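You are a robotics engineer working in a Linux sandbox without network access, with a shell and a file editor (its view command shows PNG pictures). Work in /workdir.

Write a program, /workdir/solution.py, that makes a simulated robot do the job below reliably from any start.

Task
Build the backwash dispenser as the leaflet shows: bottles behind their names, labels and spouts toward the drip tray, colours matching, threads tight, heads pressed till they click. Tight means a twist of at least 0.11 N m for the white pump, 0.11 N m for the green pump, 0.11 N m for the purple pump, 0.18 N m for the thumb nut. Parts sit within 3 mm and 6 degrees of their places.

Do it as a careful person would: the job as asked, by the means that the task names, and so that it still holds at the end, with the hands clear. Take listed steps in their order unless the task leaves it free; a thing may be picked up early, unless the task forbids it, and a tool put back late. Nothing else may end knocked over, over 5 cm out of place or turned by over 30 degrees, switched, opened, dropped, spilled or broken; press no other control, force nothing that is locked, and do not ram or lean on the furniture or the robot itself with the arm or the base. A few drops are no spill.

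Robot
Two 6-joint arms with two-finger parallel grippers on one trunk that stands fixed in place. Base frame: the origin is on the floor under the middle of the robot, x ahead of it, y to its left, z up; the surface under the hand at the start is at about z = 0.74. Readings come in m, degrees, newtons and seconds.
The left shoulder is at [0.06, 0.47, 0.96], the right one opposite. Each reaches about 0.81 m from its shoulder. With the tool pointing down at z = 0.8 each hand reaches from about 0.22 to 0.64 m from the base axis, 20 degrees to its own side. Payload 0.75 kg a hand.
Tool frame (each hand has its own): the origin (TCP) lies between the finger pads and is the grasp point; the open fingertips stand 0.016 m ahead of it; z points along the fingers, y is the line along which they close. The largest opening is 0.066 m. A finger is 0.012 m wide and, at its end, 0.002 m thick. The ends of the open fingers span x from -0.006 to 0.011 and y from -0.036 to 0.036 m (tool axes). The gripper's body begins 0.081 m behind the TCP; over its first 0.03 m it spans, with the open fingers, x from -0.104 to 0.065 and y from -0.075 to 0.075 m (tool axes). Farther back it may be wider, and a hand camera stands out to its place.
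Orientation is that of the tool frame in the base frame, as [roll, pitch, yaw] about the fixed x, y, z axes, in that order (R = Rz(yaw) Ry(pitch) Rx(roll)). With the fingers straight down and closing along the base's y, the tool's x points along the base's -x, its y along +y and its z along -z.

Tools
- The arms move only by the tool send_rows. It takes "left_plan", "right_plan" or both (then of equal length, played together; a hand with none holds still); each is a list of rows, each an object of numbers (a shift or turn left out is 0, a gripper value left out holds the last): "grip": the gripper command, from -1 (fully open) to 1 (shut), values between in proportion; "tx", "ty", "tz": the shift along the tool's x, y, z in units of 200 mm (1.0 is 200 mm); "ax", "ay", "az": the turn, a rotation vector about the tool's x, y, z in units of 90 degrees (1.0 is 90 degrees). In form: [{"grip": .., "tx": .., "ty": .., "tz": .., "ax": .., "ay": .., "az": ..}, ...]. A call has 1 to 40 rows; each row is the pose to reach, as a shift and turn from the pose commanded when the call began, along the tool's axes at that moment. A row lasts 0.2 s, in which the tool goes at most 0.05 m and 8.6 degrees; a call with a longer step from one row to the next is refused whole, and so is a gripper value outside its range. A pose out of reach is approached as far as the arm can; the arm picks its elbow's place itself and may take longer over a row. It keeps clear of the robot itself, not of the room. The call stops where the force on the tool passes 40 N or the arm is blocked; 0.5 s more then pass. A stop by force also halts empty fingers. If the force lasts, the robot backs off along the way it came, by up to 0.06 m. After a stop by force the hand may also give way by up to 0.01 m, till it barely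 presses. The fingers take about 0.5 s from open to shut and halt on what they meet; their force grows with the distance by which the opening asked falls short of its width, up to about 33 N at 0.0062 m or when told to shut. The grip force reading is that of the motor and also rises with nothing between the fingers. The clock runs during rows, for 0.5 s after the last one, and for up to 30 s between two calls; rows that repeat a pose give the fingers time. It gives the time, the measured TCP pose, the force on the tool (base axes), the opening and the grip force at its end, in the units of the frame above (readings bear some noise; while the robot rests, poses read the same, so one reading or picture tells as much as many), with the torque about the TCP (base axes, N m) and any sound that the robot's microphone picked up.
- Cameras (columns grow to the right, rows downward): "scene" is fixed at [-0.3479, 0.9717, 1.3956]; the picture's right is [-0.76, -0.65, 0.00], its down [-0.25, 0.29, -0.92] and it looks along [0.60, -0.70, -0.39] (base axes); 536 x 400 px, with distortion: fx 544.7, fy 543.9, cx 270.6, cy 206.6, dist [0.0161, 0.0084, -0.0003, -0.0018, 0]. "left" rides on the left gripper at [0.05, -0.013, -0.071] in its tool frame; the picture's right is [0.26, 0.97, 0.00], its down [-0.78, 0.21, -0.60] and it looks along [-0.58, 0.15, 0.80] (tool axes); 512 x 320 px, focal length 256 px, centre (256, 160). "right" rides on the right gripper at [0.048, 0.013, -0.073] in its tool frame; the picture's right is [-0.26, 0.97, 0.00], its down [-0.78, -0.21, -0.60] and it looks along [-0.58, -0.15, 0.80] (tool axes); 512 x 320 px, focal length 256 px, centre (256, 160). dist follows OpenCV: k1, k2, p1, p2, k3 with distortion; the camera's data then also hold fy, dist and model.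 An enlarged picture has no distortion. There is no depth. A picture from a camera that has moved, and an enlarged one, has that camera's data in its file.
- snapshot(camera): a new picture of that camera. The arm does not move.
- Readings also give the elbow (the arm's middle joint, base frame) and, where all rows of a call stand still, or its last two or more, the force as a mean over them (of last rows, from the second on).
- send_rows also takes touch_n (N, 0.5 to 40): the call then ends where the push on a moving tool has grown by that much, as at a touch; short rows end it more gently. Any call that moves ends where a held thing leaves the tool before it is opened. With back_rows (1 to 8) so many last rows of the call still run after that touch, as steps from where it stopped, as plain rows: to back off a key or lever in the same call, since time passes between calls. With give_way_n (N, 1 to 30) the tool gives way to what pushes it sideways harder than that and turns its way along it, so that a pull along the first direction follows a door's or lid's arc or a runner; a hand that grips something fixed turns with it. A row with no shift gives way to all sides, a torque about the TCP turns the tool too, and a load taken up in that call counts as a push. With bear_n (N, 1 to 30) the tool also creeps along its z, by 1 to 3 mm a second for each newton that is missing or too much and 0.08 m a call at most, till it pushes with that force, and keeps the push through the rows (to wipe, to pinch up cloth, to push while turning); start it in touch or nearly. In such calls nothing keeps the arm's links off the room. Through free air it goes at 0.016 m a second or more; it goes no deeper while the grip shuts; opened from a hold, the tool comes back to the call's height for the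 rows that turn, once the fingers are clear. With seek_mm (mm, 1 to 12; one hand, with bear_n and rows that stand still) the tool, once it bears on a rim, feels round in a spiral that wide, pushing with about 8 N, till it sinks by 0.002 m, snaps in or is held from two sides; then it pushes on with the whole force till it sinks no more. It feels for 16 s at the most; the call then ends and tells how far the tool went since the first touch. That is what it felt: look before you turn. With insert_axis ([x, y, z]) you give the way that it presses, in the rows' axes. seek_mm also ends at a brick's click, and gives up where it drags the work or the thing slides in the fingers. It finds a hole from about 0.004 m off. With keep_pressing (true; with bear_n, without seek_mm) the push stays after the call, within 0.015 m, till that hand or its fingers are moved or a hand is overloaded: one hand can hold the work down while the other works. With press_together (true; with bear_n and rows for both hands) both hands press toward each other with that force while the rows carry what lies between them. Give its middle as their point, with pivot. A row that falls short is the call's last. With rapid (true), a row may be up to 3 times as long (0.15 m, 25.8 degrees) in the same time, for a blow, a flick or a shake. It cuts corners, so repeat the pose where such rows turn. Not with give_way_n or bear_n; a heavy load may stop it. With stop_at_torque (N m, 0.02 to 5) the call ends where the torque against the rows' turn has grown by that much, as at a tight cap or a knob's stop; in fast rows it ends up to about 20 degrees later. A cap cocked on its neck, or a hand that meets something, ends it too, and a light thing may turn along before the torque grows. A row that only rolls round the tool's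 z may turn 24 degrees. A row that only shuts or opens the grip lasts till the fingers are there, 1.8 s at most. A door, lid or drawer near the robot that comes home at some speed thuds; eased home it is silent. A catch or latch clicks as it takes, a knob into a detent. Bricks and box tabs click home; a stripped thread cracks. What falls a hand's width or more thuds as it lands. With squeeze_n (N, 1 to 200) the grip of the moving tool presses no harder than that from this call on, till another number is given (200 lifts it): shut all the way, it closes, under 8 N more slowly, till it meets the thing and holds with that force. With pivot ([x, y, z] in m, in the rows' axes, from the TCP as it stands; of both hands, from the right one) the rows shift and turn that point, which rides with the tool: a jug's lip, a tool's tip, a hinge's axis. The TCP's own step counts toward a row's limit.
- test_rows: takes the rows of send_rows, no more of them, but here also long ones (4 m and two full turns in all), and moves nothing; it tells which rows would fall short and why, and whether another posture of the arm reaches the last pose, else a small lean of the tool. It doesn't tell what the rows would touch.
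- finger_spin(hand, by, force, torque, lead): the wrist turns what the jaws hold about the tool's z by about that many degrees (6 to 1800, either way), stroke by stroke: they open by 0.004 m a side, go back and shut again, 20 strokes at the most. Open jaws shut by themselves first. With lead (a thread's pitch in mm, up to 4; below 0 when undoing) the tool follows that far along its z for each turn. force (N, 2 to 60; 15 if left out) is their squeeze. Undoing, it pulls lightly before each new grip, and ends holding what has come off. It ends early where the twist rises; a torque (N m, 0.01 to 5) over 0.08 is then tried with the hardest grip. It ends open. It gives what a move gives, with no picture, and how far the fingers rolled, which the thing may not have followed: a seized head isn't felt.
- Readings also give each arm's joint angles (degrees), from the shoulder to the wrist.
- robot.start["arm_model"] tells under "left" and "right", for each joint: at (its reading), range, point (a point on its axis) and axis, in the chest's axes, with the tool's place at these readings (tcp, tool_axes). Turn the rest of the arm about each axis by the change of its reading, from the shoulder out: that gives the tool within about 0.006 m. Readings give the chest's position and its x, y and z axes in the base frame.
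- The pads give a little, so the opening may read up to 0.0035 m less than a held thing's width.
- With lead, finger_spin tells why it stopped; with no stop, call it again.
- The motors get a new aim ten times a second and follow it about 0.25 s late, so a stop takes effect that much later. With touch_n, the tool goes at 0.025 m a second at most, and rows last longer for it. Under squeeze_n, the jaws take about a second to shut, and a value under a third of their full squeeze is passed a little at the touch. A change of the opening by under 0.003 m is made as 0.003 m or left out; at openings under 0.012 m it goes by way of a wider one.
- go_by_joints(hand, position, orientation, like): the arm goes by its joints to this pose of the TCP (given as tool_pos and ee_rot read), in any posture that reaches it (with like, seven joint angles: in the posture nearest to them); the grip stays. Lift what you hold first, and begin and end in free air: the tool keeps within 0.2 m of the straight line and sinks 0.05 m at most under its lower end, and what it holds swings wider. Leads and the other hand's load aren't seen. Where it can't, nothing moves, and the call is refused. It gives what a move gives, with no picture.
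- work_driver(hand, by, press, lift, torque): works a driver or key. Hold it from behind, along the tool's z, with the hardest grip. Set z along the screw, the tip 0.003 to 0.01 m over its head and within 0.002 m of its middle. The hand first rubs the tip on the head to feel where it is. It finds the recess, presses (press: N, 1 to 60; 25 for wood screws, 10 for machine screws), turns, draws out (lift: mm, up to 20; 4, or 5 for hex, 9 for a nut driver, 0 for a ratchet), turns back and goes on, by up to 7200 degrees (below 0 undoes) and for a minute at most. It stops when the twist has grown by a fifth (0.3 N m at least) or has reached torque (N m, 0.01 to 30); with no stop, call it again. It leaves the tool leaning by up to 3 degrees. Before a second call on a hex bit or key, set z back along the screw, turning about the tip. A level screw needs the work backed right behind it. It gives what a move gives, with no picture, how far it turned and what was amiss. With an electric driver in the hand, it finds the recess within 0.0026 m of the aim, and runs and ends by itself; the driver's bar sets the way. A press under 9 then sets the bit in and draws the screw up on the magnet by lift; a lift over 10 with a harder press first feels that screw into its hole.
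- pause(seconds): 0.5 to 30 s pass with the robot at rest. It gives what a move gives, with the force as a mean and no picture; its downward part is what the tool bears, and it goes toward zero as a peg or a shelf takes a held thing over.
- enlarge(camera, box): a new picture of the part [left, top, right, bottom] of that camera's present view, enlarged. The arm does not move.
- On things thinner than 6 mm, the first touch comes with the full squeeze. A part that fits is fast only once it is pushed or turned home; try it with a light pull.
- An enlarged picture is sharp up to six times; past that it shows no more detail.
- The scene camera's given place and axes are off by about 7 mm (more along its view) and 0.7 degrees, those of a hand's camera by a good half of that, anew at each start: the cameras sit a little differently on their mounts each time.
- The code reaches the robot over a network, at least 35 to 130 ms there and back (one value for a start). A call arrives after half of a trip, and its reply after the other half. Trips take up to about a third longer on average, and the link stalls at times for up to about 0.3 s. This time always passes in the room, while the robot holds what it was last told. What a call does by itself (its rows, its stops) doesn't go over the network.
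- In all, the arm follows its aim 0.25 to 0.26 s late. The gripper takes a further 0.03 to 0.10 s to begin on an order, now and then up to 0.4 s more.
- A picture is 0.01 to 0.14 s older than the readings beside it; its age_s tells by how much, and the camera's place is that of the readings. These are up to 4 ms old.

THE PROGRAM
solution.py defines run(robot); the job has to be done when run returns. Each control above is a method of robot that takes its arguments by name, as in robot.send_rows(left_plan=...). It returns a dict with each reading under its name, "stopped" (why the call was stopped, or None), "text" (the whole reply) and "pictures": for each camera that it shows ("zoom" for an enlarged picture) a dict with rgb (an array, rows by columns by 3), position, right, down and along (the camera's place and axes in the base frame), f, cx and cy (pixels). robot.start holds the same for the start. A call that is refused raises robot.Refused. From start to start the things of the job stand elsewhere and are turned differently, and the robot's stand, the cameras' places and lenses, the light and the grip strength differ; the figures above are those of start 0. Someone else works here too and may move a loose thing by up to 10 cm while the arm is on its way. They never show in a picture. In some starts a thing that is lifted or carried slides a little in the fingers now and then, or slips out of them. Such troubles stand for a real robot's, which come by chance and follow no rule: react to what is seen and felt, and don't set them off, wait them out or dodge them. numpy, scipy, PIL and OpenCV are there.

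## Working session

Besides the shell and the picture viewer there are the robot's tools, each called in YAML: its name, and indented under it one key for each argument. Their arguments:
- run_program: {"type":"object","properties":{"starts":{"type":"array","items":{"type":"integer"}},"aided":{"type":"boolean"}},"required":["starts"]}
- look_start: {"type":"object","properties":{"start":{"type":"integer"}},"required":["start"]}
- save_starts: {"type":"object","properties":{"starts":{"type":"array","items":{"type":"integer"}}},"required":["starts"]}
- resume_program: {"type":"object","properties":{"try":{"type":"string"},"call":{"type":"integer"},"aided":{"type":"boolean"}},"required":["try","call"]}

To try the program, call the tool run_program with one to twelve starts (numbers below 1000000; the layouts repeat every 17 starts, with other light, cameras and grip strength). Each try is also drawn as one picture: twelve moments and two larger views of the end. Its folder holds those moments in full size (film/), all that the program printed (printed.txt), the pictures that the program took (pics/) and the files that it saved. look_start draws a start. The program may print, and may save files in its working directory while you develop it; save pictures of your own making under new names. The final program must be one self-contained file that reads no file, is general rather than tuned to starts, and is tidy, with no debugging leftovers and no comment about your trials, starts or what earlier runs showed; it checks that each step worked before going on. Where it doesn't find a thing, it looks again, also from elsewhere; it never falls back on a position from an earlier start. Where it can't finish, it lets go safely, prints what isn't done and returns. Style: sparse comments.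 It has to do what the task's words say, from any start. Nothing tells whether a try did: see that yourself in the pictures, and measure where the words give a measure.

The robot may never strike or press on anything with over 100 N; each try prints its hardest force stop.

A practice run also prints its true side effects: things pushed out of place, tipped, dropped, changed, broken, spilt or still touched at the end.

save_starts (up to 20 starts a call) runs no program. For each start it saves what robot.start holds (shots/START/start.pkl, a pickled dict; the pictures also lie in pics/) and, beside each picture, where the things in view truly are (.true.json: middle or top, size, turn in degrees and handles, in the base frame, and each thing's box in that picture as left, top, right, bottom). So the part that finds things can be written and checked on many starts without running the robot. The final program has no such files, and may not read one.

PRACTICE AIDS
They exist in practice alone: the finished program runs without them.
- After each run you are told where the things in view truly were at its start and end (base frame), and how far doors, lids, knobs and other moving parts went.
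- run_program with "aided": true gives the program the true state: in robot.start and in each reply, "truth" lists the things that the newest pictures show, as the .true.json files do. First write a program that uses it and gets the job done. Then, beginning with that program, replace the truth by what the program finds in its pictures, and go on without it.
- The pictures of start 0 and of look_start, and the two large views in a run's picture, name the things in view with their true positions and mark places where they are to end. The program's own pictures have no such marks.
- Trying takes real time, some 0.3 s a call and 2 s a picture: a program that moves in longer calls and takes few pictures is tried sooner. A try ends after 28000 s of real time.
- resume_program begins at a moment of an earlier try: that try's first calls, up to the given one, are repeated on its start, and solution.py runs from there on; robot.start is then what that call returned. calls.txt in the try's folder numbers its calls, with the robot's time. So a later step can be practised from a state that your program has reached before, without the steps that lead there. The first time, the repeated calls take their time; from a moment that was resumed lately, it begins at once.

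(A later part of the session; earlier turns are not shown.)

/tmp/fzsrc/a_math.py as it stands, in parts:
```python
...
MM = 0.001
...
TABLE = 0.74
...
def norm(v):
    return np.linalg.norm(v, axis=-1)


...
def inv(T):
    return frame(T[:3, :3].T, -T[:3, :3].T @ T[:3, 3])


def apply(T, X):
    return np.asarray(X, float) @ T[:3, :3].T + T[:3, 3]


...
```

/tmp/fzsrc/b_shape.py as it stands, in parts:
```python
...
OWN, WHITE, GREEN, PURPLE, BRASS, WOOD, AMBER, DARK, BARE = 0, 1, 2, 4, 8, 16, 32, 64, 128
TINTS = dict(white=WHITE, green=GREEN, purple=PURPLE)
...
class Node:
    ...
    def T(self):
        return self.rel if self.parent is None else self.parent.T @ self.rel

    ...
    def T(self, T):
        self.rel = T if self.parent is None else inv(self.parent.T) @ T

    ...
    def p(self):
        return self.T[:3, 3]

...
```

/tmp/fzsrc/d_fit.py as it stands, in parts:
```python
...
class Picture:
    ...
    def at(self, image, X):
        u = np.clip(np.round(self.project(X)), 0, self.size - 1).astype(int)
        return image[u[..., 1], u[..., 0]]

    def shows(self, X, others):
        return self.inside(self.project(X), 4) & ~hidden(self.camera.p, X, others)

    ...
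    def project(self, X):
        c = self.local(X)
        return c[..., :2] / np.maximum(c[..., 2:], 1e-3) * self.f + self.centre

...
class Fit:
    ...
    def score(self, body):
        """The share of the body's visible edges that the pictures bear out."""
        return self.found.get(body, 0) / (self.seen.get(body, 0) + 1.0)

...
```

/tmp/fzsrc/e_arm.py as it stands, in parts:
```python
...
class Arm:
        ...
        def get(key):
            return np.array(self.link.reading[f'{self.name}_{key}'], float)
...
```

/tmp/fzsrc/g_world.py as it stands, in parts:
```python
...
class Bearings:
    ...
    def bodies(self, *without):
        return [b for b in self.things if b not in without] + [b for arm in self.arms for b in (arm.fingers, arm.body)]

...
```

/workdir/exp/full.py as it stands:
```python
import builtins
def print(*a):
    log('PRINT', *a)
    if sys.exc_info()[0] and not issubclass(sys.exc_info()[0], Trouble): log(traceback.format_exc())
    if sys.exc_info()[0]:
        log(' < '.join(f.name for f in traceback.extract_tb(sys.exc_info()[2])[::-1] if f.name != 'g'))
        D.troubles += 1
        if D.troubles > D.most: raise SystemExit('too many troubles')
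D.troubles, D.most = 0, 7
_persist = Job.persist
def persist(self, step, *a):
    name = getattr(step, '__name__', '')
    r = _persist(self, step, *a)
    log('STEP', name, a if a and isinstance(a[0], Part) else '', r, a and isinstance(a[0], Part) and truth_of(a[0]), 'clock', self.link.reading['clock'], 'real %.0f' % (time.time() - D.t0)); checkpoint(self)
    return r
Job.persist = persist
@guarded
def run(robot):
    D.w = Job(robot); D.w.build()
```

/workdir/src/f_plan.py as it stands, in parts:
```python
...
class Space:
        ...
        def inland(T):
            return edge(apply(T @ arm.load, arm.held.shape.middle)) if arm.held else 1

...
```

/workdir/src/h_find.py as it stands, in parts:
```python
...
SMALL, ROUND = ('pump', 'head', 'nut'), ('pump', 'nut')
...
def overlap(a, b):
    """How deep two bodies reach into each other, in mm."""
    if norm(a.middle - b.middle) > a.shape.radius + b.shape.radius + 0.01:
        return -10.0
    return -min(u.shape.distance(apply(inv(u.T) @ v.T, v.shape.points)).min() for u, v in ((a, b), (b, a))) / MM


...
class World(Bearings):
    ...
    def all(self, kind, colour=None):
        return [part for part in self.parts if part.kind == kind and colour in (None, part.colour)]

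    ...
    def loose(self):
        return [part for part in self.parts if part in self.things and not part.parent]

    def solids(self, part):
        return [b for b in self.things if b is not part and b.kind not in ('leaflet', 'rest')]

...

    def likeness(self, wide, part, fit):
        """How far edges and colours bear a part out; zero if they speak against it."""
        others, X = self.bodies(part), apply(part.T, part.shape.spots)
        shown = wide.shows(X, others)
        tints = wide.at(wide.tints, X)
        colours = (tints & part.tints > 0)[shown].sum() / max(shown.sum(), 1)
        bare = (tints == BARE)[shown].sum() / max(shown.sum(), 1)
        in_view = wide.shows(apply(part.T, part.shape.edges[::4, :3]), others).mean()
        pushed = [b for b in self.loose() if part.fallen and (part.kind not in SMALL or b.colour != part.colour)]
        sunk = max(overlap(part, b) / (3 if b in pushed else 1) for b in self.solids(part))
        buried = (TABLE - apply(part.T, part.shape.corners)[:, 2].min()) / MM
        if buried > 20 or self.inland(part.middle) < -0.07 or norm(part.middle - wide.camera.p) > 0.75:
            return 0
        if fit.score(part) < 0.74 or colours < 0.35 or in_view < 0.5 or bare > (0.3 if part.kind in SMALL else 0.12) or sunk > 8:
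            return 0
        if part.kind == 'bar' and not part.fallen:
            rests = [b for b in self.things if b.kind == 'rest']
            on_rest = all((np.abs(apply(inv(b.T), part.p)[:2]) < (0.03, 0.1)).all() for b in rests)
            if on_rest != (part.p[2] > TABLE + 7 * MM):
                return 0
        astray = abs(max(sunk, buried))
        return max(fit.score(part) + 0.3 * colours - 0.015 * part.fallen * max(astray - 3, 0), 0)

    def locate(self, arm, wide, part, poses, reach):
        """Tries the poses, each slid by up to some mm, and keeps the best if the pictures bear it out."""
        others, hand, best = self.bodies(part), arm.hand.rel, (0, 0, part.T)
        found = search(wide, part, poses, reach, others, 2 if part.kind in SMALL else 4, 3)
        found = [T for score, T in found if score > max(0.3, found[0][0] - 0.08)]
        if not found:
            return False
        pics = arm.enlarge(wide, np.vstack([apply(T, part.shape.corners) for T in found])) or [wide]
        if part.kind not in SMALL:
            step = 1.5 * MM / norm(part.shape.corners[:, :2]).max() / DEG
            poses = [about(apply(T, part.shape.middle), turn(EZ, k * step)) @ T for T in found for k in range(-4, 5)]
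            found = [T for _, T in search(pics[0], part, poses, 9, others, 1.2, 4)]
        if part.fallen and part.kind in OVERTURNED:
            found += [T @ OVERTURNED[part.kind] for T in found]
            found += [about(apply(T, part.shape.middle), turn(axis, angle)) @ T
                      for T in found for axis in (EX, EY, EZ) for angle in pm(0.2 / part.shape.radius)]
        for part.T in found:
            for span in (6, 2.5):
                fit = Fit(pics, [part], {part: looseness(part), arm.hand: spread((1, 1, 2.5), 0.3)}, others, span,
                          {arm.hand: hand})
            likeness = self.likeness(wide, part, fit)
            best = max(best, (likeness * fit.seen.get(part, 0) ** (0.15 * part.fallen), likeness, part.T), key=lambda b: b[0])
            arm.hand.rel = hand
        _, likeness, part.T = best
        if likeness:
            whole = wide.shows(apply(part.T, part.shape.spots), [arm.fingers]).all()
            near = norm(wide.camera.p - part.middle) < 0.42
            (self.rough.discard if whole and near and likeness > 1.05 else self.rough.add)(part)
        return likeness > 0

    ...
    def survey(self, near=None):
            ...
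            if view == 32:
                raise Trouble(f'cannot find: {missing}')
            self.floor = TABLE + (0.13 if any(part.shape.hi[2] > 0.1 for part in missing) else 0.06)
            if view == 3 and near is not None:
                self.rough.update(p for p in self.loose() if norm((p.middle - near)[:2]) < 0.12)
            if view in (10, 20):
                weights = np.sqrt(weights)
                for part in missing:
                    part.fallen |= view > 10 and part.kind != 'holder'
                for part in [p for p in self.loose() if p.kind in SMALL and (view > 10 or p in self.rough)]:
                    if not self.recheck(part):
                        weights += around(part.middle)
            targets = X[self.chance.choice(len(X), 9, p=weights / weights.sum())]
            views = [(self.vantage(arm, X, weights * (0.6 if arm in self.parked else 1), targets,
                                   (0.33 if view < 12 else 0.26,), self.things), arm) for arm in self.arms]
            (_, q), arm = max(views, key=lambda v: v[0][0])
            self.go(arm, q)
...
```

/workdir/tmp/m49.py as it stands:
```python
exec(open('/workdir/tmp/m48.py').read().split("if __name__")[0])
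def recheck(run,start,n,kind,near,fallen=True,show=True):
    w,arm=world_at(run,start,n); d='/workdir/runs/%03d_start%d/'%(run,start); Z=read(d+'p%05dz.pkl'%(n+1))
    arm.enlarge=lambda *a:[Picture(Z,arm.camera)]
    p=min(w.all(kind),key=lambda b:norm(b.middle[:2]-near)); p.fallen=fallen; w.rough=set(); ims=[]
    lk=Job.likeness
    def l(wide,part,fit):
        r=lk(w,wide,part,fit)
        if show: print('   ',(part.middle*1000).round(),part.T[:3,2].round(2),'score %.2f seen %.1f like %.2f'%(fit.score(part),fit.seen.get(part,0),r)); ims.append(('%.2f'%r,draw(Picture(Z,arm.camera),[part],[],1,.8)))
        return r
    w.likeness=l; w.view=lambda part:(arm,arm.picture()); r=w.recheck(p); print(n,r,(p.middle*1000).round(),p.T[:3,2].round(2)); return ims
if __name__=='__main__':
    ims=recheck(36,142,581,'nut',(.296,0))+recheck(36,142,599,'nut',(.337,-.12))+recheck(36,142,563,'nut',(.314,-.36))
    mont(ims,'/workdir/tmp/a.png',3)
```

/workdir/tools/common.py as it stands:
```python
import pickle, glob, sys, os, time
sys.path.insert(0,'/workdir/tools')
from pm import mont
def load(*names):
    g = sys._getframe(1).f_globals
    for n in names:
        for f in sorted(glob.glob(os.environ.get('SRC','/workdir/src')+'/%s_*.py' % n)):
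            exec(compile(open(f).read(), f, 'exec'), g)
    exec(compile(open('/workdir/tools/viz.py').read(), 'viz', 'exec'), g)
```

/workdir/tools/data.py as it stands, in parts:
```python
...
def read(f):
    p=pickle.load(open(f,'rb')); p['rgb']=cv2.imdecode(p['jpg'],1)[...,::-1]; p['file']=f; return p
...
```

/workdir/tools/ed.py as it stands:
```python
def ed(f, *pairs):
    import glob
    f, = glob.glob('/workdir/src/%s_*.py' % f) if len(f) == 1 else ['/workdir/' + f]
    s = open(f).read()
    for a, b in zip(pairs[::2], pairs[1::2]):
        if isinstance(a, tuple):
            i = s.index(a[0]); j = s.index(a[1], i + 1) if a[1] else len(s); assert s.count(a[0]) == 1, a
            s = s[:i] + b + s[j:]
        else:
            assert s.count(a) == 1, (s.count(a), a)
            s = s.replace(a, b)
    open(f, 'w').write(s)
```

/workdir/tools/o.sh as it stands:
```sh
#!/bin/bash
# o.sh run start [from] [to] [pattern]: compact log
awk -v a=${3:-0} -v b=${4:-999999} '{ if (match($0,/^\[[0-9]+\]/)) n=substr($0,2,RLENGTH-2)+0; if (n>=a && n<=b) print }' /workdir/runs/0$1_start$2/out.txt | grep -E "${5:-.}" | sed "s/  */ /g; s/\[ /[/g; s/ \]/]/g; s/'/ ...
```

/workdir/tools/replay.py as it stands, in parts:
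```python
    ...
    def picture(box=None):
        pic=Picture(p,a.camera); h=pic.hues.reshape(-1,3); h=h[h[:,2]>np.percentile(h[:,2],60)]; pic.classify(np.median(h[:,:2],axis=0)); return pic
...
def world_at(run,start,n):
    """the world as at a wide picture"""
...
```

```bash
cd /workdir && cat > tmp/ed51.py <<'E'
from ed import ed
ed('h', ('    def likeness(self', '    def locate(self'), '''    def coloured(self, wide, part):
        """The share of the part that shows its colours; zero if the table or another part's colour shows instead."""
        X = apply(part.T, part.shape.spots)
        shown, tints = wide.shows(X, self.bodies(part)), wide.at(wide.tints, X)
        votes = {colour: (tints & tint > 0)[shown & (part.shape.tints == OWN)].sum() for colour, tint in TINTS.items()}
        bare = (tints == BARE)[shown].sum() > (0.3 if part.kind in SMALL else 0.12) * shown.sum()
        if bare or max(votes.values()) > votes.get(part.colour, 0):
            return 0
        return (tints & part.tints > 0)[shown].sum() / max(shown.sum(), 1)

    def likeness(self, wide, part, fit):
        """How far edges and colours bear a part out; zero if they, or its place, speak against it."""
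        colours = self.coloured(wide, part)
        in_view = wide.shows(apply(part.T, part.shape.edges[::4, :3]), self.bodies(part)).mean()
        if fit.score(part) < 0.74 or colours < 0.35 or in_view < 0.5 or norm(part.middle - wide.camera.p) > 0.75:
            return 0
        pushed = [b for b in self.loose() if part.fallen and (part.kind not in SMALL or b.colour != part.colour)]
        sunk = max(overlap(part, b) / (3 if b in pushed else 1) for b in self.solids(part))
        buried = (TABLE - apply(part.T, part.shape.corners)[:, 2].min()) / MM
        if sunk > 8 or buried > 20 or self.inland(part.middle) < -0.07:
            return 0
        if part.kind == 'bar' and not part.fallen:
            rests = [b for b in self.things if b.kind == 'rest']
            on_rest = all((np.abs(apply(inv(b.T), part.p)[:2]) < (0.03, 0.1)).all() for b in rests)
            if on_rest != (part.p[2] > TABLE + 7 * MM):
                return 0
        return max(fit.score(part) + 0.3 * colours - 0.015 * part.fallen * max(abs(max(sunk, buried)) - 3, 0), 0)

''')
E
PYTHONPATH=tools python tmp/ed51.py; cat > tmp/m52.py <<'E'
exec(open('/workdir/tools/replay.py').read())
d='/workdir/runs/037_start152/'; ims=[]
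for f in sorted(glob.glob(d+'p*w.pkl')):
    n=int(f[-10:-5])
    if 42<=n<=126:
        w,arm=world_at(37,152,n); p=arm.picture(); X=np.array([(.375,-.494,.752)])
        print(n,arm.name,(p.camera.p*1000).round(),p.camera.T[:3,2].round(2),p.project(X).round(),p.shows(X,w.bodies()),norm(X-p.camera.p).round(2))
E
python tmp/m52.py; for f in runs/03[4-7]_start*/out.txt; do awk '/STEP explore/{exit} /discover/{n++} END{printf "%d ", n}' $f; done
```

```text
42 right [ 567. -430.  986.] [-0.02  0.8  -0.6 ] [[ 917. -305.]] [False] [0.31]
61 right [ 649. -387. 1073.] [-0.   -0.18 -0.98] [[345. 352.]] [False] [0.44]
70 right [ 332. -428.  992.] [ 0.37  0.7  -0.61] [[ 231. -339.]] [False] [0.25]
79 right [ 369.  172. 1030.] [ 0.15  0.33 -0.93] [[3648. 3776.]] [False] [0.72]
85 right [ 402. -452. 1074.] [ 0.05  0.34 -0.94] [[378.  95.]] [False] [0.33]
89 right [ 270. -224.  983.] [ 0.35  0.69 -0.63] [[-35643. -87739.]] [False] [0.37]
91 right [ 508. -250.  986.] [ 0.04  0.79 -0.61] [[ 10078. -91260.]] [False] [0.36]
94 left [ 427.  596. 1066.] [ 0.33 -0.17 -0.93] [[-320.  201.]] [False] [1.14]
96 left [566. 489. 990.] [ 0.02 -0.79 -0.61] [[170. 254.]] [ True] [1.03]
98 left [593. 610. 986.] [-0.04 -0.79 -0.61] [[245. 288.]] [ True] [1.15]
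100 left [427. 110. 919.] [-0.05 -0.6  -0.8 ] [[295. 350.]] [False] [0.63]
104 right [ 364. -445.  964.] [ 0.56  0.09 -0.82] [[301. -21.]] [False] [0.22]
107 right [ 227. -377. 1042.] [ 0.61 -0.04 -0.79] [[164. 133.]] [False] [0.35]
109 right [ 263. -243.  919.] [ 0.11  0.87 -0.48] [[-74270.  13711.]] [False] [0.32]
111 right [ 490. -429.  974.] [ 0.39 -0.1  -0.91] [[563. 176.]] [False] [0.26]
113 right [ 388. -386.  940.] [ 0.37  0.69 -0.62] [[  369. -1360.]] [False] [0.22]
115 right [ 537. -108.  934.] [-0.1   0.76 -0.64] [[102627. -38339.]] [False] [0.46]
118 left [376. 321. 976.] [ 0.34  0.5  -0.8 ] [[-149671. -144227.]] [False] [0.85]
120 left [537.  58. 930.] [ 0.2  -0.63 -0.75] [[410. 330.]] [False] [0.6]
122 left [219. 460. 981.] [ 0.64  0.02 -0.77] [[-657. -123.]] [False] [0.99]
124 left [379. 111. 973.] [ 0.33  0.5  -0.8 ] [[-112658. -115252.]] [False] [0.64]
126 left [ 678.  558. 1002.] [-0.   -0.18 -0.98] [[858. 177.]] [False] [1.12]
11 8 7 11 19 9 7 12 9 18 9 8 6 9 7 14 7 18 16 11 8 10 9 11 14 10 9 10 11 18 9 20 11 225 9 
```

```bash
cd /workdir && sed -i "s/part.fallen |= view > 10 and part.kind != 'holder'/part.fallen |= view > 10 and near is not None and part.kind != 'holder'/" src/h_find.py && export OMP_NUM_THREADS=1 && (timeout 500 python tools/fuzz.py 2 16 & timeout 300 python tmp/m49.py | grep -v '^   '; wait) | tail -20 && rm -rf runs/02[0-9]_*/p*.pkl runs/03[01]_*/p*.pkl && tools/build.sh exp/spies.py exp/full.py
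```

```text
581 True [298.  -5. 755.] [-0.02  1.    0.01]
599 True [ 342. -123.  748.] [-0.01 -0.01 -1.  ]
563 True [ 318. -364.  746.] [ 0.    0.01 -1.  ]
16 L16 hit 88s botP:L3> DROP botG [435 398 802] t0 [green bottle slipped out.] HIT botG in withdraw<free_hand<attempt DROP botG [411 137 802] t0 [green bottle slipped out.] slide heaG:R3> MOVE heaG [ 537 -422  750] heaG:R3> pumG:R6> MOVE pumG [ 399 -161  755] slide pumW:R3> MOVE pumW [ 391 -268  749] pumW:R3> heaW:R1>
2945 solution.py
```

run_program:
  starts: [153,154,155,156,157,158,160,161,169]
  aided: true

```text
start 153: the program ran to its end; ended at 2351 s after 1555 calls; force stops 0; side effects: none; picture: runs/038_start153/film.png
truly, at the start (base frame, m): shampoo refill bottle middle [0.527, 0.346, 0.802], turned -87.0 degrees; conditioner refill bottle middle [0.449, 0.448, 0.802], turned 71.0 degrees; toner refill bottle middle [0.583, 0.26, 0.802], turned -82.0 degrees; locking bar middle [0.669, 0.354, 0.758], turned -84.0 degrees; drip tray middle [0.426, -0.145, 0.749], turned -87.0 degrees; drip grid middle [0.395, 0.218, 0.755], turned -103.0 degrees; white pump middle [0.452, -0.434, 0.755], turned 64.0 degrees; white pump head middle [0.572, -0.353, 0.749], turned -44.0 degrees; green pump middle [0.472, -0.069, 0.759], turned 120.0 degrees; green pump head middle [0.665, -0.503, 0.749], turned -13.0 degrees; purple pump middle [0.394, -0.481, 0.755], turned 49.0 degrees; purple pump head middle [0.556, -0.277, 0.749], turned -96.0 degrees; thumb nut middle [0.386, -0.377, 0.748], turned -159.0 degrees; thumb nut middle [0.442, -0.318, 0.748], turned -112.0 degrees; dispenser stand middle [0.593, -0.007, 0.804], turned -87.0 degrees; pump holder middle [0.664, -0.303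, 0.796], turned -87.0 degrees
truly, at the end (base frame, m): shampoo refill bottle middle [0.576, 0.077, 0.814], turned -76.0 degrees; conditioner refill bottle middle [0.595, 0.01, 0.814], turned -75.0 degrees; toner refill bottle middle [0.614, -0.058, 0.814], turned -76.0 degrees; locking bar middle [0.595, 0.01, 0.852], turned -74.0 degrees; drip tray middle [0.536, -0.008, 0.761], turned -74.0 degrees; drip grid middle [0.536, -0.008, 0.771], turned -74.0 degrees; white pump middle [0.576, 0.077, 0.833], turned -157.0 degrees; white pump head middle [0.56, 0.073, 0.901], turned -74.0 degrees; green pump middle [0.595, 0.01, 0.833], turned -166.0 degrees; green pump head middle [0.579, 0.005, 0.901], turned -74.0 degrees; purple pump middle [0.614, -0.058, 0.833], turned -175.0 degrees; purple pump head middle [0.598, -0.062, 0.901], turned -75.0 degrees; thumb nut middle [0.56, 0.133, 0.864], turned -173.0 degrees; thumb nut middle [0.63, -0.113, 0.864], turned -137.0 degrees

start 154: the program ran to its end; ended at 2494 s after 1610 calls; force stops 0; side effects: none; picture: runs/038_start154/film.png
truly, at the start (base frame, m): shampoo refill bottle middle [0.517, 0.447, 0.802], turned -103.0 degrees; conditioner refill bottle middle [0.425, 0.418, 0.802], turned -135.0 degrees; toner refill bottle middle [0.468, 0.328, 0.802], turned -51.0 degrees; locking bar middle [0.606, 0.432, 0.758], turned -86.0 degrees; drip tray middle [0.444, -0.038, 0.749], turned -86.0 degrees; drip grid middle [0.394, 0.212, 0.755], turned -84.0 degrees; white pump middle [0.421, -0.258, 0.752], turned -41.0 degrees; white pump head middle [0.587, -0.234, 0.749], turned -75.0 degrees; green pump middle [0.442, 0.061, 0.761], turned -6.0 degrees; green pump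 head middle [0.568, -0.397, 0.749], turned 81.0 degrees; purple pump middle [0.741, -0.227, 0.759], turned -81.0 degrees; purple pump head middle [0.596, -0.179, 0.749], turned -99.0 degrees; thumb nut middle [0.469, -0.178, 0.748], turned 158.0 degrees; thumb nut middle [0.47, -0.368, 0.748], turned -144.0 degrees; dispenser stand middle [0.588, 0.102, 0.804], turned -88.0 degrees; bar rest middle [0.606, 0.432, 0.747], turned -86.0 degrees
truly, at the end (base frame, m): shampoo refill bottle middle [0.577, 0.176, 0.814], turned -83.0 degrees; conditioner refill bottle middle [0.588, 0.106, 0.814], turned -81.0 degrees; toner refill bottle middle [0.597, 0.037, 0.814], turned -83.0 degrees; locking bar middle [0.587, 0.105, 0.852], turned -82.0 degrees; drip tray middle [0.527, 0.097, 0.761], turned -82.0 degrees; drip grid middle [0.528, 0.096, 0.771], turned -82.0 degrees; white pump middle [0.577, 0.176, 0.833], turned -165.0 degrees; white pump head middle [0.561, 0.173, 0.902], turned -82.0 degrees; green pump middle [0.588, 0.106, 0.833], turned 80.0 degrees; green pump head middle [0.571, 0.104, 0.901], turned -82.0 degrees; purple pump middle [0.597, 0.037, 0.833], turned -163.0 degrees; purple pump head middle [0.581, 0.034, 0.902], turned -81.0 degrees; thumb nut middle [0.569, 0.233, 0.864], turned 154.0 degrees; thumb nut middle [0.606, -0.021, 0.864], turned -74.0 degrees

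start 155: the program ran to its end; ended at 2315 s after 1502 calls; force stops 0; side effects: none; picture: runs/038_start155/film.png
truly, at the start (base frame, m): shampoo refill bottle middle [0.517, 0.334, 0.802], turned -85.0 degrees; conditioner refill bottle middle [0.525, 0.501, 0.802], turned -10.0 degrees; toner refill bottle middle [0.532, 0.232, 0.802], turned -130.0 degrees; locking bar middle [0.648, 0.342, 0.758], turned -93.0 degrees; drip tray middle [0.433, -0.097, 0.749], turned 82.0 degrees; drip grid middle [0.371, 0.336, 0.755], turned 88.0 degrees; white pump middle [0.41, -0.349, 0.752], turned 175.0 degrees; white pump head middle [0.497, -0.28, 0.749], turned -78.0 degrees; green pump middle [0.383, -0.25, 0.752], turned 148.0 degrees; green pump head middle [0.495, -0.416, 0.749], turned 27.0 degrees; purple pump middle [0.645, -0.273, 0.756], turned -93.0 degrees; purple pump head middle [0.533, -0.194, 0.749], turned 54.0 degrees; thumb nut middle [0.358, -0.361, 0.748], turned 86.0 degrees; thumb nut middle [0.345, -0.423, 0.748], turned 5.0 degrees; dispenser stand middle [0.574, 0.021, 0.804], turned -93.0 degrees
truly, at the end (base frame, m): shampoo refill bottle middle [0.565, 0.104, 0.814], turned -81.0 degrees; conditioner refill bottle middle [0.578, 0.035, 0.814], turned -80.0 degrees; toner refill bottle middle [0.59, -0.034, 0.814], turned -80.0 degrees; locking bar middle [0.579, 0.034, 0.852], turned -80.0 degrees; drip tray middle [0.518, 0.023, 0.761], turned 100.0 degrees; drip grid middle [0.519, 0.023, 0.771], turned 101.0 degrees; white pump middle [0.565, 0.104, 0.833], turned 179.0 degrees; white pump head middle [0.549, 0.101, 0.901], turned -79.0 degrees; green pump middle [0.578, 0.035, 0.833], turned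 -161.0 degrees; green pump head middle [0.562, 0.032, 0.901], turned -81.0 degrees; purple pump middle [0.59, -0.034, 0.833], turned -170.0 degrees; purple pump head middle [0.574, -0.037, 0.901], turned -79.0 degrees; thumb nut middle [0.601, -0.091, 0.864], turned 5.0 degrees; thumb nut middle [0.555, 0.161, 0.864], turned 21.0 degrees

start 156: the program ran to its end; ended at 2013 s after 1360 calls; force stops 0; side effects: none; picture: runs/038_start156/film.png
truly, at the start (base frame, m): shampoo refill bottle middle [0.472, 0.312, 0.802], turned -81.0 degrees; conditioner refill bottle middle [0.392, 0.343, 0.802], turned 121.0 degrees; toner refill bottle middle [0.409, 0.141, 0.802], turned -81.0 degrees; locking bar middle [0.576, 0.283, 0.758], turned -97.0 degrees; drip tray middle [0.391, -0.148, 0.749], turned -92.0 degrees; drip grid middle [0.285, -0.088, 0.755], turned 85.0 degrees; white pump middle [0.601, -0.5, 0.752], turned 1.0 degrees; white pump head middle [0.342, -0.295, 0.749], turned -98.0 degrees; green pump middle [0.339, -0.456, 0.752], turned -64.0 degrees; green pump head middle [0.465, -0.398, 0.749], turned -89.0 degrees; purple pump middle [0.276, -0.436, 0.755], turned 69.0 degrees; purple pump head middle [0.459, -0.288, 0.749], turned 60.0 degrees; thumb nut middle [0.269, -0.384, 0.748], turned -100.0 degrees; thumb nut middle [0.528, -0.492, 0.748], turned 112.0 degrees; pump holder middle [0.57, -0.333, 0.796], turned -93.0 degrees; dispenser stand middle [0.529, -0.031, 0.804], turned -93.0 degrees
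truly, at the end (base frame, m): shampoo refill bottle middle [0.569, 0.037, 0.814], turned -94.0 degrees; conditioner refill bottle middle [0.566, -0.032, 0.814], turned -94.0 degrees; toner refill bottle middle [0.562, -0.102, 0.814], turned -94.0 degrees; locking bar middle [0.566, -0.032, 0.852], turned -93.0 degrees; drip tray middle [0.505, -0.03, 0.761], turned -93.0 degrees; drip grid middle [0.506, -0.03, 0.771], turned 87.0 degrees; white pump middle [0.569, 0.037, 0.833], turned -163.0 degrees; white pump head middle [0.553, 0.038, 0.901], turned -93.0 degrees; green pump middle [0.566, -0.032, 0.833], turned -123.0 degrees; green pump head middle [0.549, -0.031, 0.901], turned -94.0 degrees; purple pump middle [0.562, -0.102, 0.833], turned -172.0 degrees; purple pump head middle [0.546, -0.101, 0.901], turned -93.0 degrees; thumb nut middle [0.559, -0.16, 0.864], turned 171.0 degrees; thumb nut middle [0.572, 0.095, 0.864], turned 92.0 degrees; pump holder middle [0.57, -0.333, 0.796], turned -93.0 degrees

start 157: the program ran to its end; ended at 2189 s after 1436 calls; force stops 0; side effects: none; picture: runs/038_start157/film.png
truly, at the start (base frame, m): shampoo refill bottle middle [0.488, 0.295, 0.802], turned -72.0 degrees; conditioner refill bottle middle [0.532, 0.426, 0.802], turned -13.0 degrees; toner refill bottle middle [0.492, 0.195, 0.802], turned -66.0 degrees; locking bar middle [0.621, 0.284, 0.758], turned -110.0 degrees; drip tray middle [0.356, -0.161, 0.749], turned -101.0 degrees; drip grid middle [0.384, 0.208, 0.755], turned -103.0 degrees; white pump middle [0.338, -0.335, 0.755], turned -57.0 degrees; white pump head middle [0.452, -0.354, 0.749], turned -101.0 degrees; green pump middle [0.613, -0.471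, 0.752], turned 11.0 degrees; green pump head middle [0.428, -0.425, 0.749], turned -120.0 degrees; purple pump middle [0.648, -0.263, 0.755], turned -31.0 degrees; purple pump head middle [0.445, -0.246, 0.749], turned -105.0 degrees; thumb nut middle [0.685, -0.387, 0.748], turned -142.0 degrees; thumb nut middle [0.355, -0.508, 0.748], turned 88.0 degrees; pump holder middle [0.546, -0.321, 0.796], turned -101.0 degrees; dispenser stand middle [0.53, -0.026, 0.804], turned -96.0 degrees
truly, at the end (base frame, m): shampoo refill bottle middle [0.574, 0.038, 0.814], turned -98.0 degrees; conditioner refill bottle middle [0.565, -0.031, 0.814], turned -98.0 degrees; toner refill bottle middle [0.557, -0.101, 0.814], turned -98.0 degrees; locking bar middle [0.565, -0.03, 0.852], turned -97.0 degrees; drip tray middle [0.506, -0.024, 0.761], turned -97.0 degrees; drip grid middle [0.507, -0.023, 0.771], turned -97.0 degrees; white pump middle [0.574, 0.038, 0.833], turned -170.0 degrees; white pump head middle [0.558, 0.039, 0.901], turned -97.0 degrees; green pump middle [0.565, -0.031, 0.833], turned -160.0 degrees; green pump head middle [0.549, -0.029, 0.901], turned -97.0 degrees; purple pump middle [0.557, -0.101, 0.833], turned 43.0 degrees; purple pump head middle [0.541, -0.099, 0.901], turned -96.0 degrees; thumb nut middle [0.581, 0.096, 0.864], turned -172.0 degrees; thumb nut middle [0.55, -0.159, 0.864], turned 143.0 degrees; pump holder middle [0.545, -0.321, 0.796], turned -102.0 degrees

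start 158: the program ran to its end; ended at 546 s after 424 calls; force stops 0; side effects: none; picture: runs/038_start158/film.png
truly, at the start (base frame, m): shampoo refill bottle middle [0.489, 0.361, 0.802], turned -104.0 degrees; conditioner refill bottle middle [0.412, 0.49, 0.802], turned -46.0 degrees; toner refill bottle middle [0.504, 0.281, 0.802], turned -77.0 degrees; locking bar middle [0.627, 0.368, 0.758], turned -90.0 degrees; drip tray middle [0.339, -0.11, 0.749], turned -80.0 degrees; drip grid middle [0.346, 0.184, 0.755], turned -99.0 degrees; white pump middle [0.656, -0.515, 0.755], turned -65.0 degrees; white pump head middle [0.414, -0.29, 0.749], turned -56.0 degrees; green pump middle [0.645, 0.09, 0.755], turned 112.0 degrees; green pump head middle [0.485, -0.429, 0.749], turned 4.0 degrees; purple pump middle [0.408, -0.001, 0.755], turned 93.0 degrees; purple pump head middle [0.553, -0.152, 0.749], turned -85.0 degrees; thumb nut middle [0.42, -0.209, 0.748], turned -56.0 degrees; thumb nut middle [0.364, -0.398, 0.748], turned 87.0 degrees; dispenser stand middle [0.537, 0.038, 0.804], turned -88.0 degrees; pump holder middle [0.627, -0.303, 0.796], turned -83.0 degrees
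truly, at the end (base frame, m): shampoo refill bottle middle [0.489, 0.361, 0.802], turned -104.0 degrees; conditioner refill bottle middle [0.412, 0.49, 0.802], turned -46.0 degrees; toner refill bottle middle [0.637, -0.022, 0.774], turned 162.0 degrees; locking bar middle [0.627, 0.368, 0.758], turned -90.0 degrees; drip tray middle [0.495, 0.035, 0.761], turned -87.0 degrees; drip grid middle [0.496, 0.034, 0.771], turned -87.0 degrees; white pump middle [0.656, -0.515, 0.755], turned -65.0 degrees; white pump head middle [0.414, -0.29, 0.749], turned -56.0 degrees; green pump middle [0.359, 0.417, 0.752], turned 118.0 degrees; green pump head middle [0.485, -0.429, 0.749], turned 4.0 degrees; purple pump middle [0.408, -0.001, 0.755], turned 93.0 degrees; purple pump head middle [0.553, -0.152, 0.749], turned -85.0 degrees; thumb nut middle [0.42, -0.209, 0.748], turned -56.0 degrees; thumb nut middle [0.364, -0.398, 0.748], turned 87.0 degrees; dispenser stand middle [0.52, 0.036, 0.804], turned -87.0 degrees; leaflet middle [0.821, 0.035, 0.873], turned -92.0 degrees
SystemExit: too many troubles

start 160: the program ran to its end; ended at 2192 s after 1389 calls; force stops 0; side effects: none; picture: runs/038_start160/film.png
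truly, at the start (base frame, m): shampoo refill bottle middle [0.472, 0.359, 0.802], turned -94.0 degrees; conditioner refill bottle middle [0.458, 0.473, 0.802], turned 22.0 degrees; toner refill bottle middle [0.5, 0.222, 0.802], turned 165.0 degrees; locking bar middle [0.594, 0.351, 0.758], turned -91.0 degrees; drip tray middle [0.351, -0.156, 0.749], turned -72.0 degrees; drip grid middle [0.358, 0.304, 0.755], turned -101.0 degrees; white pump middle [0.292, -0.336, 0.755], turned 98.0 degrees; white pump head middle [0.372, -0.308, 0.749], turned -72.0 degrees; green pump middle [0.294, -0.016, 0.751], turned -40.0 degrees; green pump head middle [0.406, -0.491, 0.749], turned 61.0 degrees; purple pump middle [0.695, -0.298, 0.752], turned -53.0 degrees; purple pump head middle [0.473, -0.268, 0.749], turned -26.0 degrees; thumb nut middle [0.375, -0.017, 0.748], turned 152.0 degrees; thumb nut middle [0.446, -0.412, 0.748], turned -159.0 degrees; pump holder middle [0.598, -0.318, 0.796], turned -90.0 degrees; dispenser stand middle [0.532, 0.004, 0.804], turned -91.0 degrees
truly, at the end (base frame, m): shampoo refill bottle middle [0.528, 0.077, 0.814], turned -87.0 degrees; conditioner refill bottle middle [0.534, 0.008, 0.814], turned -87.0 degrees; toner refill bottle middle [0.539, -0.062, 0.814], turned -87.0 degrees; locking bar middle [0.534, 0.008, 0.852], turned -85.0 degrees; drip tray middle [0.474, 0.002, 0.761], turned -85.0 degrees; drip grid middle [0.474, 0.001, 0.771], turned 94.0 degrees; white pump middle [0.528, 0.077, 0.833], turned -149.0 degrees; white pump head middle [0.511, 0.076, 0.901], turned -86.0 degrees; green pump middle [0.534, 0.008, 0.833], turned -106.0 degrees; green pump head middle [0.517, 0.006, 0.901], turned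 -85.0 degrees; purple pump middle [0.539, -0.062, 0.833], turned 62.0 degrees; purple pump head middle [0.523, -0.063, 0.901], turned -86.0 degrees; thumb nut middle [0.524, 0.135, 0.864], turned 141.0 degrees; pump holder middle [0.596, -0.317, 0.796], turned -91.0 degrees

start 161: the program ran to its end; ended at 2447 s after 1576 calls; force stops 0; side effects: none; picture: runs/038_start161/film.png
truly, at the start (base frame, m): shampoo refill bottle middle [0.452, 0.376, 0.802], turned -66.0 degrees; conditioner refill bottle middle [0.421, 0.538, 0.802], turned 76.0 degrees; toner refill bottle middle [0.447, 0.287, 0.802], turned -64.0 degrees; locking bar middle [0.539, 0.395, 0.758], turned -78.0 degrees; drip tray middle [0.405, -0.057, 0.749], turned -61.0 degrees; drip grid middle [0.326, 0.384, 0.755], turned -65.0 degrees; white pump middle [0.422, -0.133, 0.762], turned -151.0 degrees; white pump head middle [0.553, -0.261, 0.749], turned -81.0 degrees; green pump middle [0.497, -0.377, 0.752], turned 156.0 degrees; green pump head middle [0.507, -0.326, 0.749], turned -83.0 degrees; purple pump middle [0.679, -0.058, 0.752], turned 52.0 degrees; purple pump head middle [0.464, -0.201, 0.749], turned -82.0 degrees; thumb nut middle [0.38, -0.293, 0.748], turned -72.0 degrees; thumb nut middle [0.437, -0.267, 0.748], turned 29.0 degrees; dispenser stand middle [0.545, 0.077, 0.804], turned -84.0 degrees; bar rest middle [0.539, 0.395, 0.747], turned -78.0 degrees
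truly, at the end (base frame, m): shampoo refill bottle middle [0.573, 0.15, 0.814], turned -85.0 degrees; conditioner refill bottle middle [0.581, 0.08, 0.814], turned -84.0 degrees; toner refill bottle middle [0.589, 0.011, 0.814], turned -84.0 degrees; locking bar middle [0.581, 0.08, 0.852], turned -84.0 degrees; drip tray middle [0.52, 0.073, 0.761], turned -84.0 degrees; drip grid middle [0.519, 0.074, 0.771], turned 96.0 degrees; white pump middle [0.573, 0.15, 0.833], turned -165.0 degrees; white pump head middle [0.557, 0.148, 0.902], turned -84.0 degrees; green pump middle [0.581, 0.08, 0.833], turned 168.0 degrees; green pump head middle [0.565, 0.078, 0.901], turned -84.0 degrees; purple pump middle [0.589, 0.011, 0.833], turned -136.0 degrees; purple pump head middle [0.572, 0.009, 0.901], turned -85.0 degrees; thumb nut middle [0.595, -0.047, 0.864], turned -34.0 degrees; thumb nut middle [0.567, 0.208, 0.864], turned 21.0 degrees; bar rest middle [0.539, 0.395, 0.747], turned -78.0 degrees

start 169: the program ran to its end; ended at 2222 s after 1398 calls; force stops 0; side effects: none; picture: runs/038_start169/film.png
truly, at the start (base frame, m): shampoo refill bottle middle [0.347, 0.208, 0.802], turned -76.0 degrees; conditioner refill bottle middle [0.438, 0.409, 0.802], turned 89.0 degrees; toner refill bottle middle [0.446, 0.221, 0.802], turned 128.0 degrees; locking bar middle [0.582, 0.355, 0.758], turned -91.0 degrees; drip tray middle [0.341, -0.14, 0.749], turned -101.0 degrees; drip grid middle [0.362, 0.411, 0.755], turned -94.0 degrees; white pump middle [0.354, -0.334, 0.752], turned -7.0 degrees; white pump head middle [0.51, -0.348, 0.749], turned -125.0 degrees; green pump middle [0.688, -0.222, 0.752], turned -71.0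 degrees; purple pump middle [0.468, -0.465, 0.753], turned -3.0 degrees; purple pump head middle [0.475, -0.265, 0.749], turned -65.0 degrees; thumb nut middle [0.396, 0.03, 0.748], turned -4.0 degrees; thumb nut middle [0.375, -0.494, 0.748], turned -66.0 degrees; dispenser stand middle [0.523, 0.013, 0.804], turned -90.0 degrees; pump holder middle [0.601, -0.302, 0.796], turned -92.0 degrees; bar rest middle [0.582, 0.355, 0.747], turned -91.0 degrees
truly, at the end (base frame, m): shampoo refill bottle middle [0.559, 0.083, 0.814], turned -90.0 degrees; conditioner refill bottle middle [0.56, 0.013, 0.814], turned -90.0 degrees; toner refill bottle middle [0.561, -0.057, 0.814], turned -90.0 degrees; locking bar middle [0.56, 0.012, 0.852], turned -89.0 degrees; drip tray middle [0.498, 0.013, 0.761], turned -89.0 degrees; drip grid middle [0.497, 0.014, 0.771], turned -89.0 degrees; white pump middle [0.559, 0.083, 0.833], turned -179.0 degrees; white pump head middle [0.543, 0.083, 0.901], turned -90.0 degrees; green pump middle [0.56, 0.013, 0.833], turned 20.0 degrees; green pump head middle [0.543, 0.013, 0.902], turned -89.0 degrees; purple pump middle [0.561, -0.057, 0.833], turned -170.0 degrees; purple pump head middle [0.544, -0.057, 0.901], turned -89.0 degrees; thumb nut middle [0.558, 0.141, 0.864], turned -16.0 degrees; thumb nut middle [0.561, -0.115, 0.864], turned 26.0 degrees
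```

```bash
cd /workdir && wc -l src/*.py && W=170 tools/o.sh 38 158 0 9999 "PRINT| < |Error|end:|left the tool|thud|force" | tail -40
```

```text
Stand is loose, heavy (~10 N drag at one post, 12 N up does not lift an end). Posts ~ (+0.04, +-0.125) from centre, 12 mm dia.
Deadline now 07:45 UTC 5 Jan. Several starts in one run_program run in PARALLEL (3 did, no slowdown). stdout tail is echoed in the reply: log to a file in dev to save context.
runs/005_start{2,5,9}/p*.pkl = close-up pictures (dict rgb,position,right,down,along,f,cx,cy,truth,read) for measuring geometry. src/base0.py = throw-away experiment lib (fk/ik verified).
   135 src/a_math.py
   167 src/b_shape.py
   101 src/base0.py
   185 src/c_models.py
   304 src/d_fit.py
   314 src/e_arm.py
   337 src/f_plan.py
   170 src/g_world.py
   318 src/h_find.py
   233 src/i_hands.py
   238 src/j_clear.py
   226 src/k_fit.py
   165 src/l_job.py
  2893 total
[269] PRINT Trouble: the tray does not sit right.
[269] install < attempt
[388] * send_rows stopped in row 13 (left hand): the held thing left the tool; the commanded pose is now the None
[388] PRINT Trouble: the purple bottle slipped out.
[388] send < follow < travel < go < carry < bring < install < attempt
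[397] PRINT Trouble: the purple bottle is out of reach.
[397] in_the_way < uncover < fetch < bring < install < attempt
[412] PRINT Trouble: the purple bottle is out of reach.
[412] in_the_way < uncover < fetch < bring < install < attempt
[415] PRINT Trouble: the purple bottle is out of reach.
[415] in_the_way < uncover < fetch < bring < install < attempt
[418] PRINT Trouble: the purple bottle is out of reach.
[418] in_the_way < uncover < fetch < bring < install < attempt
[421] PRINT Trouble: the purple bottle is out of reach.
[421] in_the_way < uncover < fetch < bring < install < attempt
[424] PRINT Trouble: the purple bottle is out of reach.
[424] in_the_way < uncover < fetch < bring < install < attempt
 blockers, room = self.in_the_way(part, spare) if depth < 3 else ([], [])
[424] end: real 423 s, cpu 60 s, clock None
```

```bash
cd /workdir && for s in 153 154 155 156 157 160 161 169; do echo "== $s"; W=170 tools/o.sh 38 $s 0 9999 "PRINT| < |Error|end:|left the tool|thud" | tail -14; done
```

```text
== 153
[1555] end: real 2527 s, cpu 171 s, clock 2350.9
== 154
[1610] end: real 2679 s, cpu 197 s, clock 2493.5
== 155
[1502] end: real 2535 s, cpu 196 s, clock 2314.9
== 156
[1360] end: real 2214 s, cpu 162 s, clock 2012.8
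== 157
[1436] end: real 2338 s, cpu 169 s, clock 2189.0
== 160
[1389] end: real 2302 s, cpu 140 s, clock 2191.5
== 161
[220] * send_rows stopped in row 9 (left hand): the held thing left the tool; the commanded pose is now the None
[220] PRINT Trouble: the purple bottle slipped out.
[220] send < follow < slide < lift < fetch < bring < install < attempt
[1576] end: real 2602 s, cpu 172 s, clock 2447.1
== 169
[1398] end: real 2388 s, cpu 150 s, clock 2221.6
```

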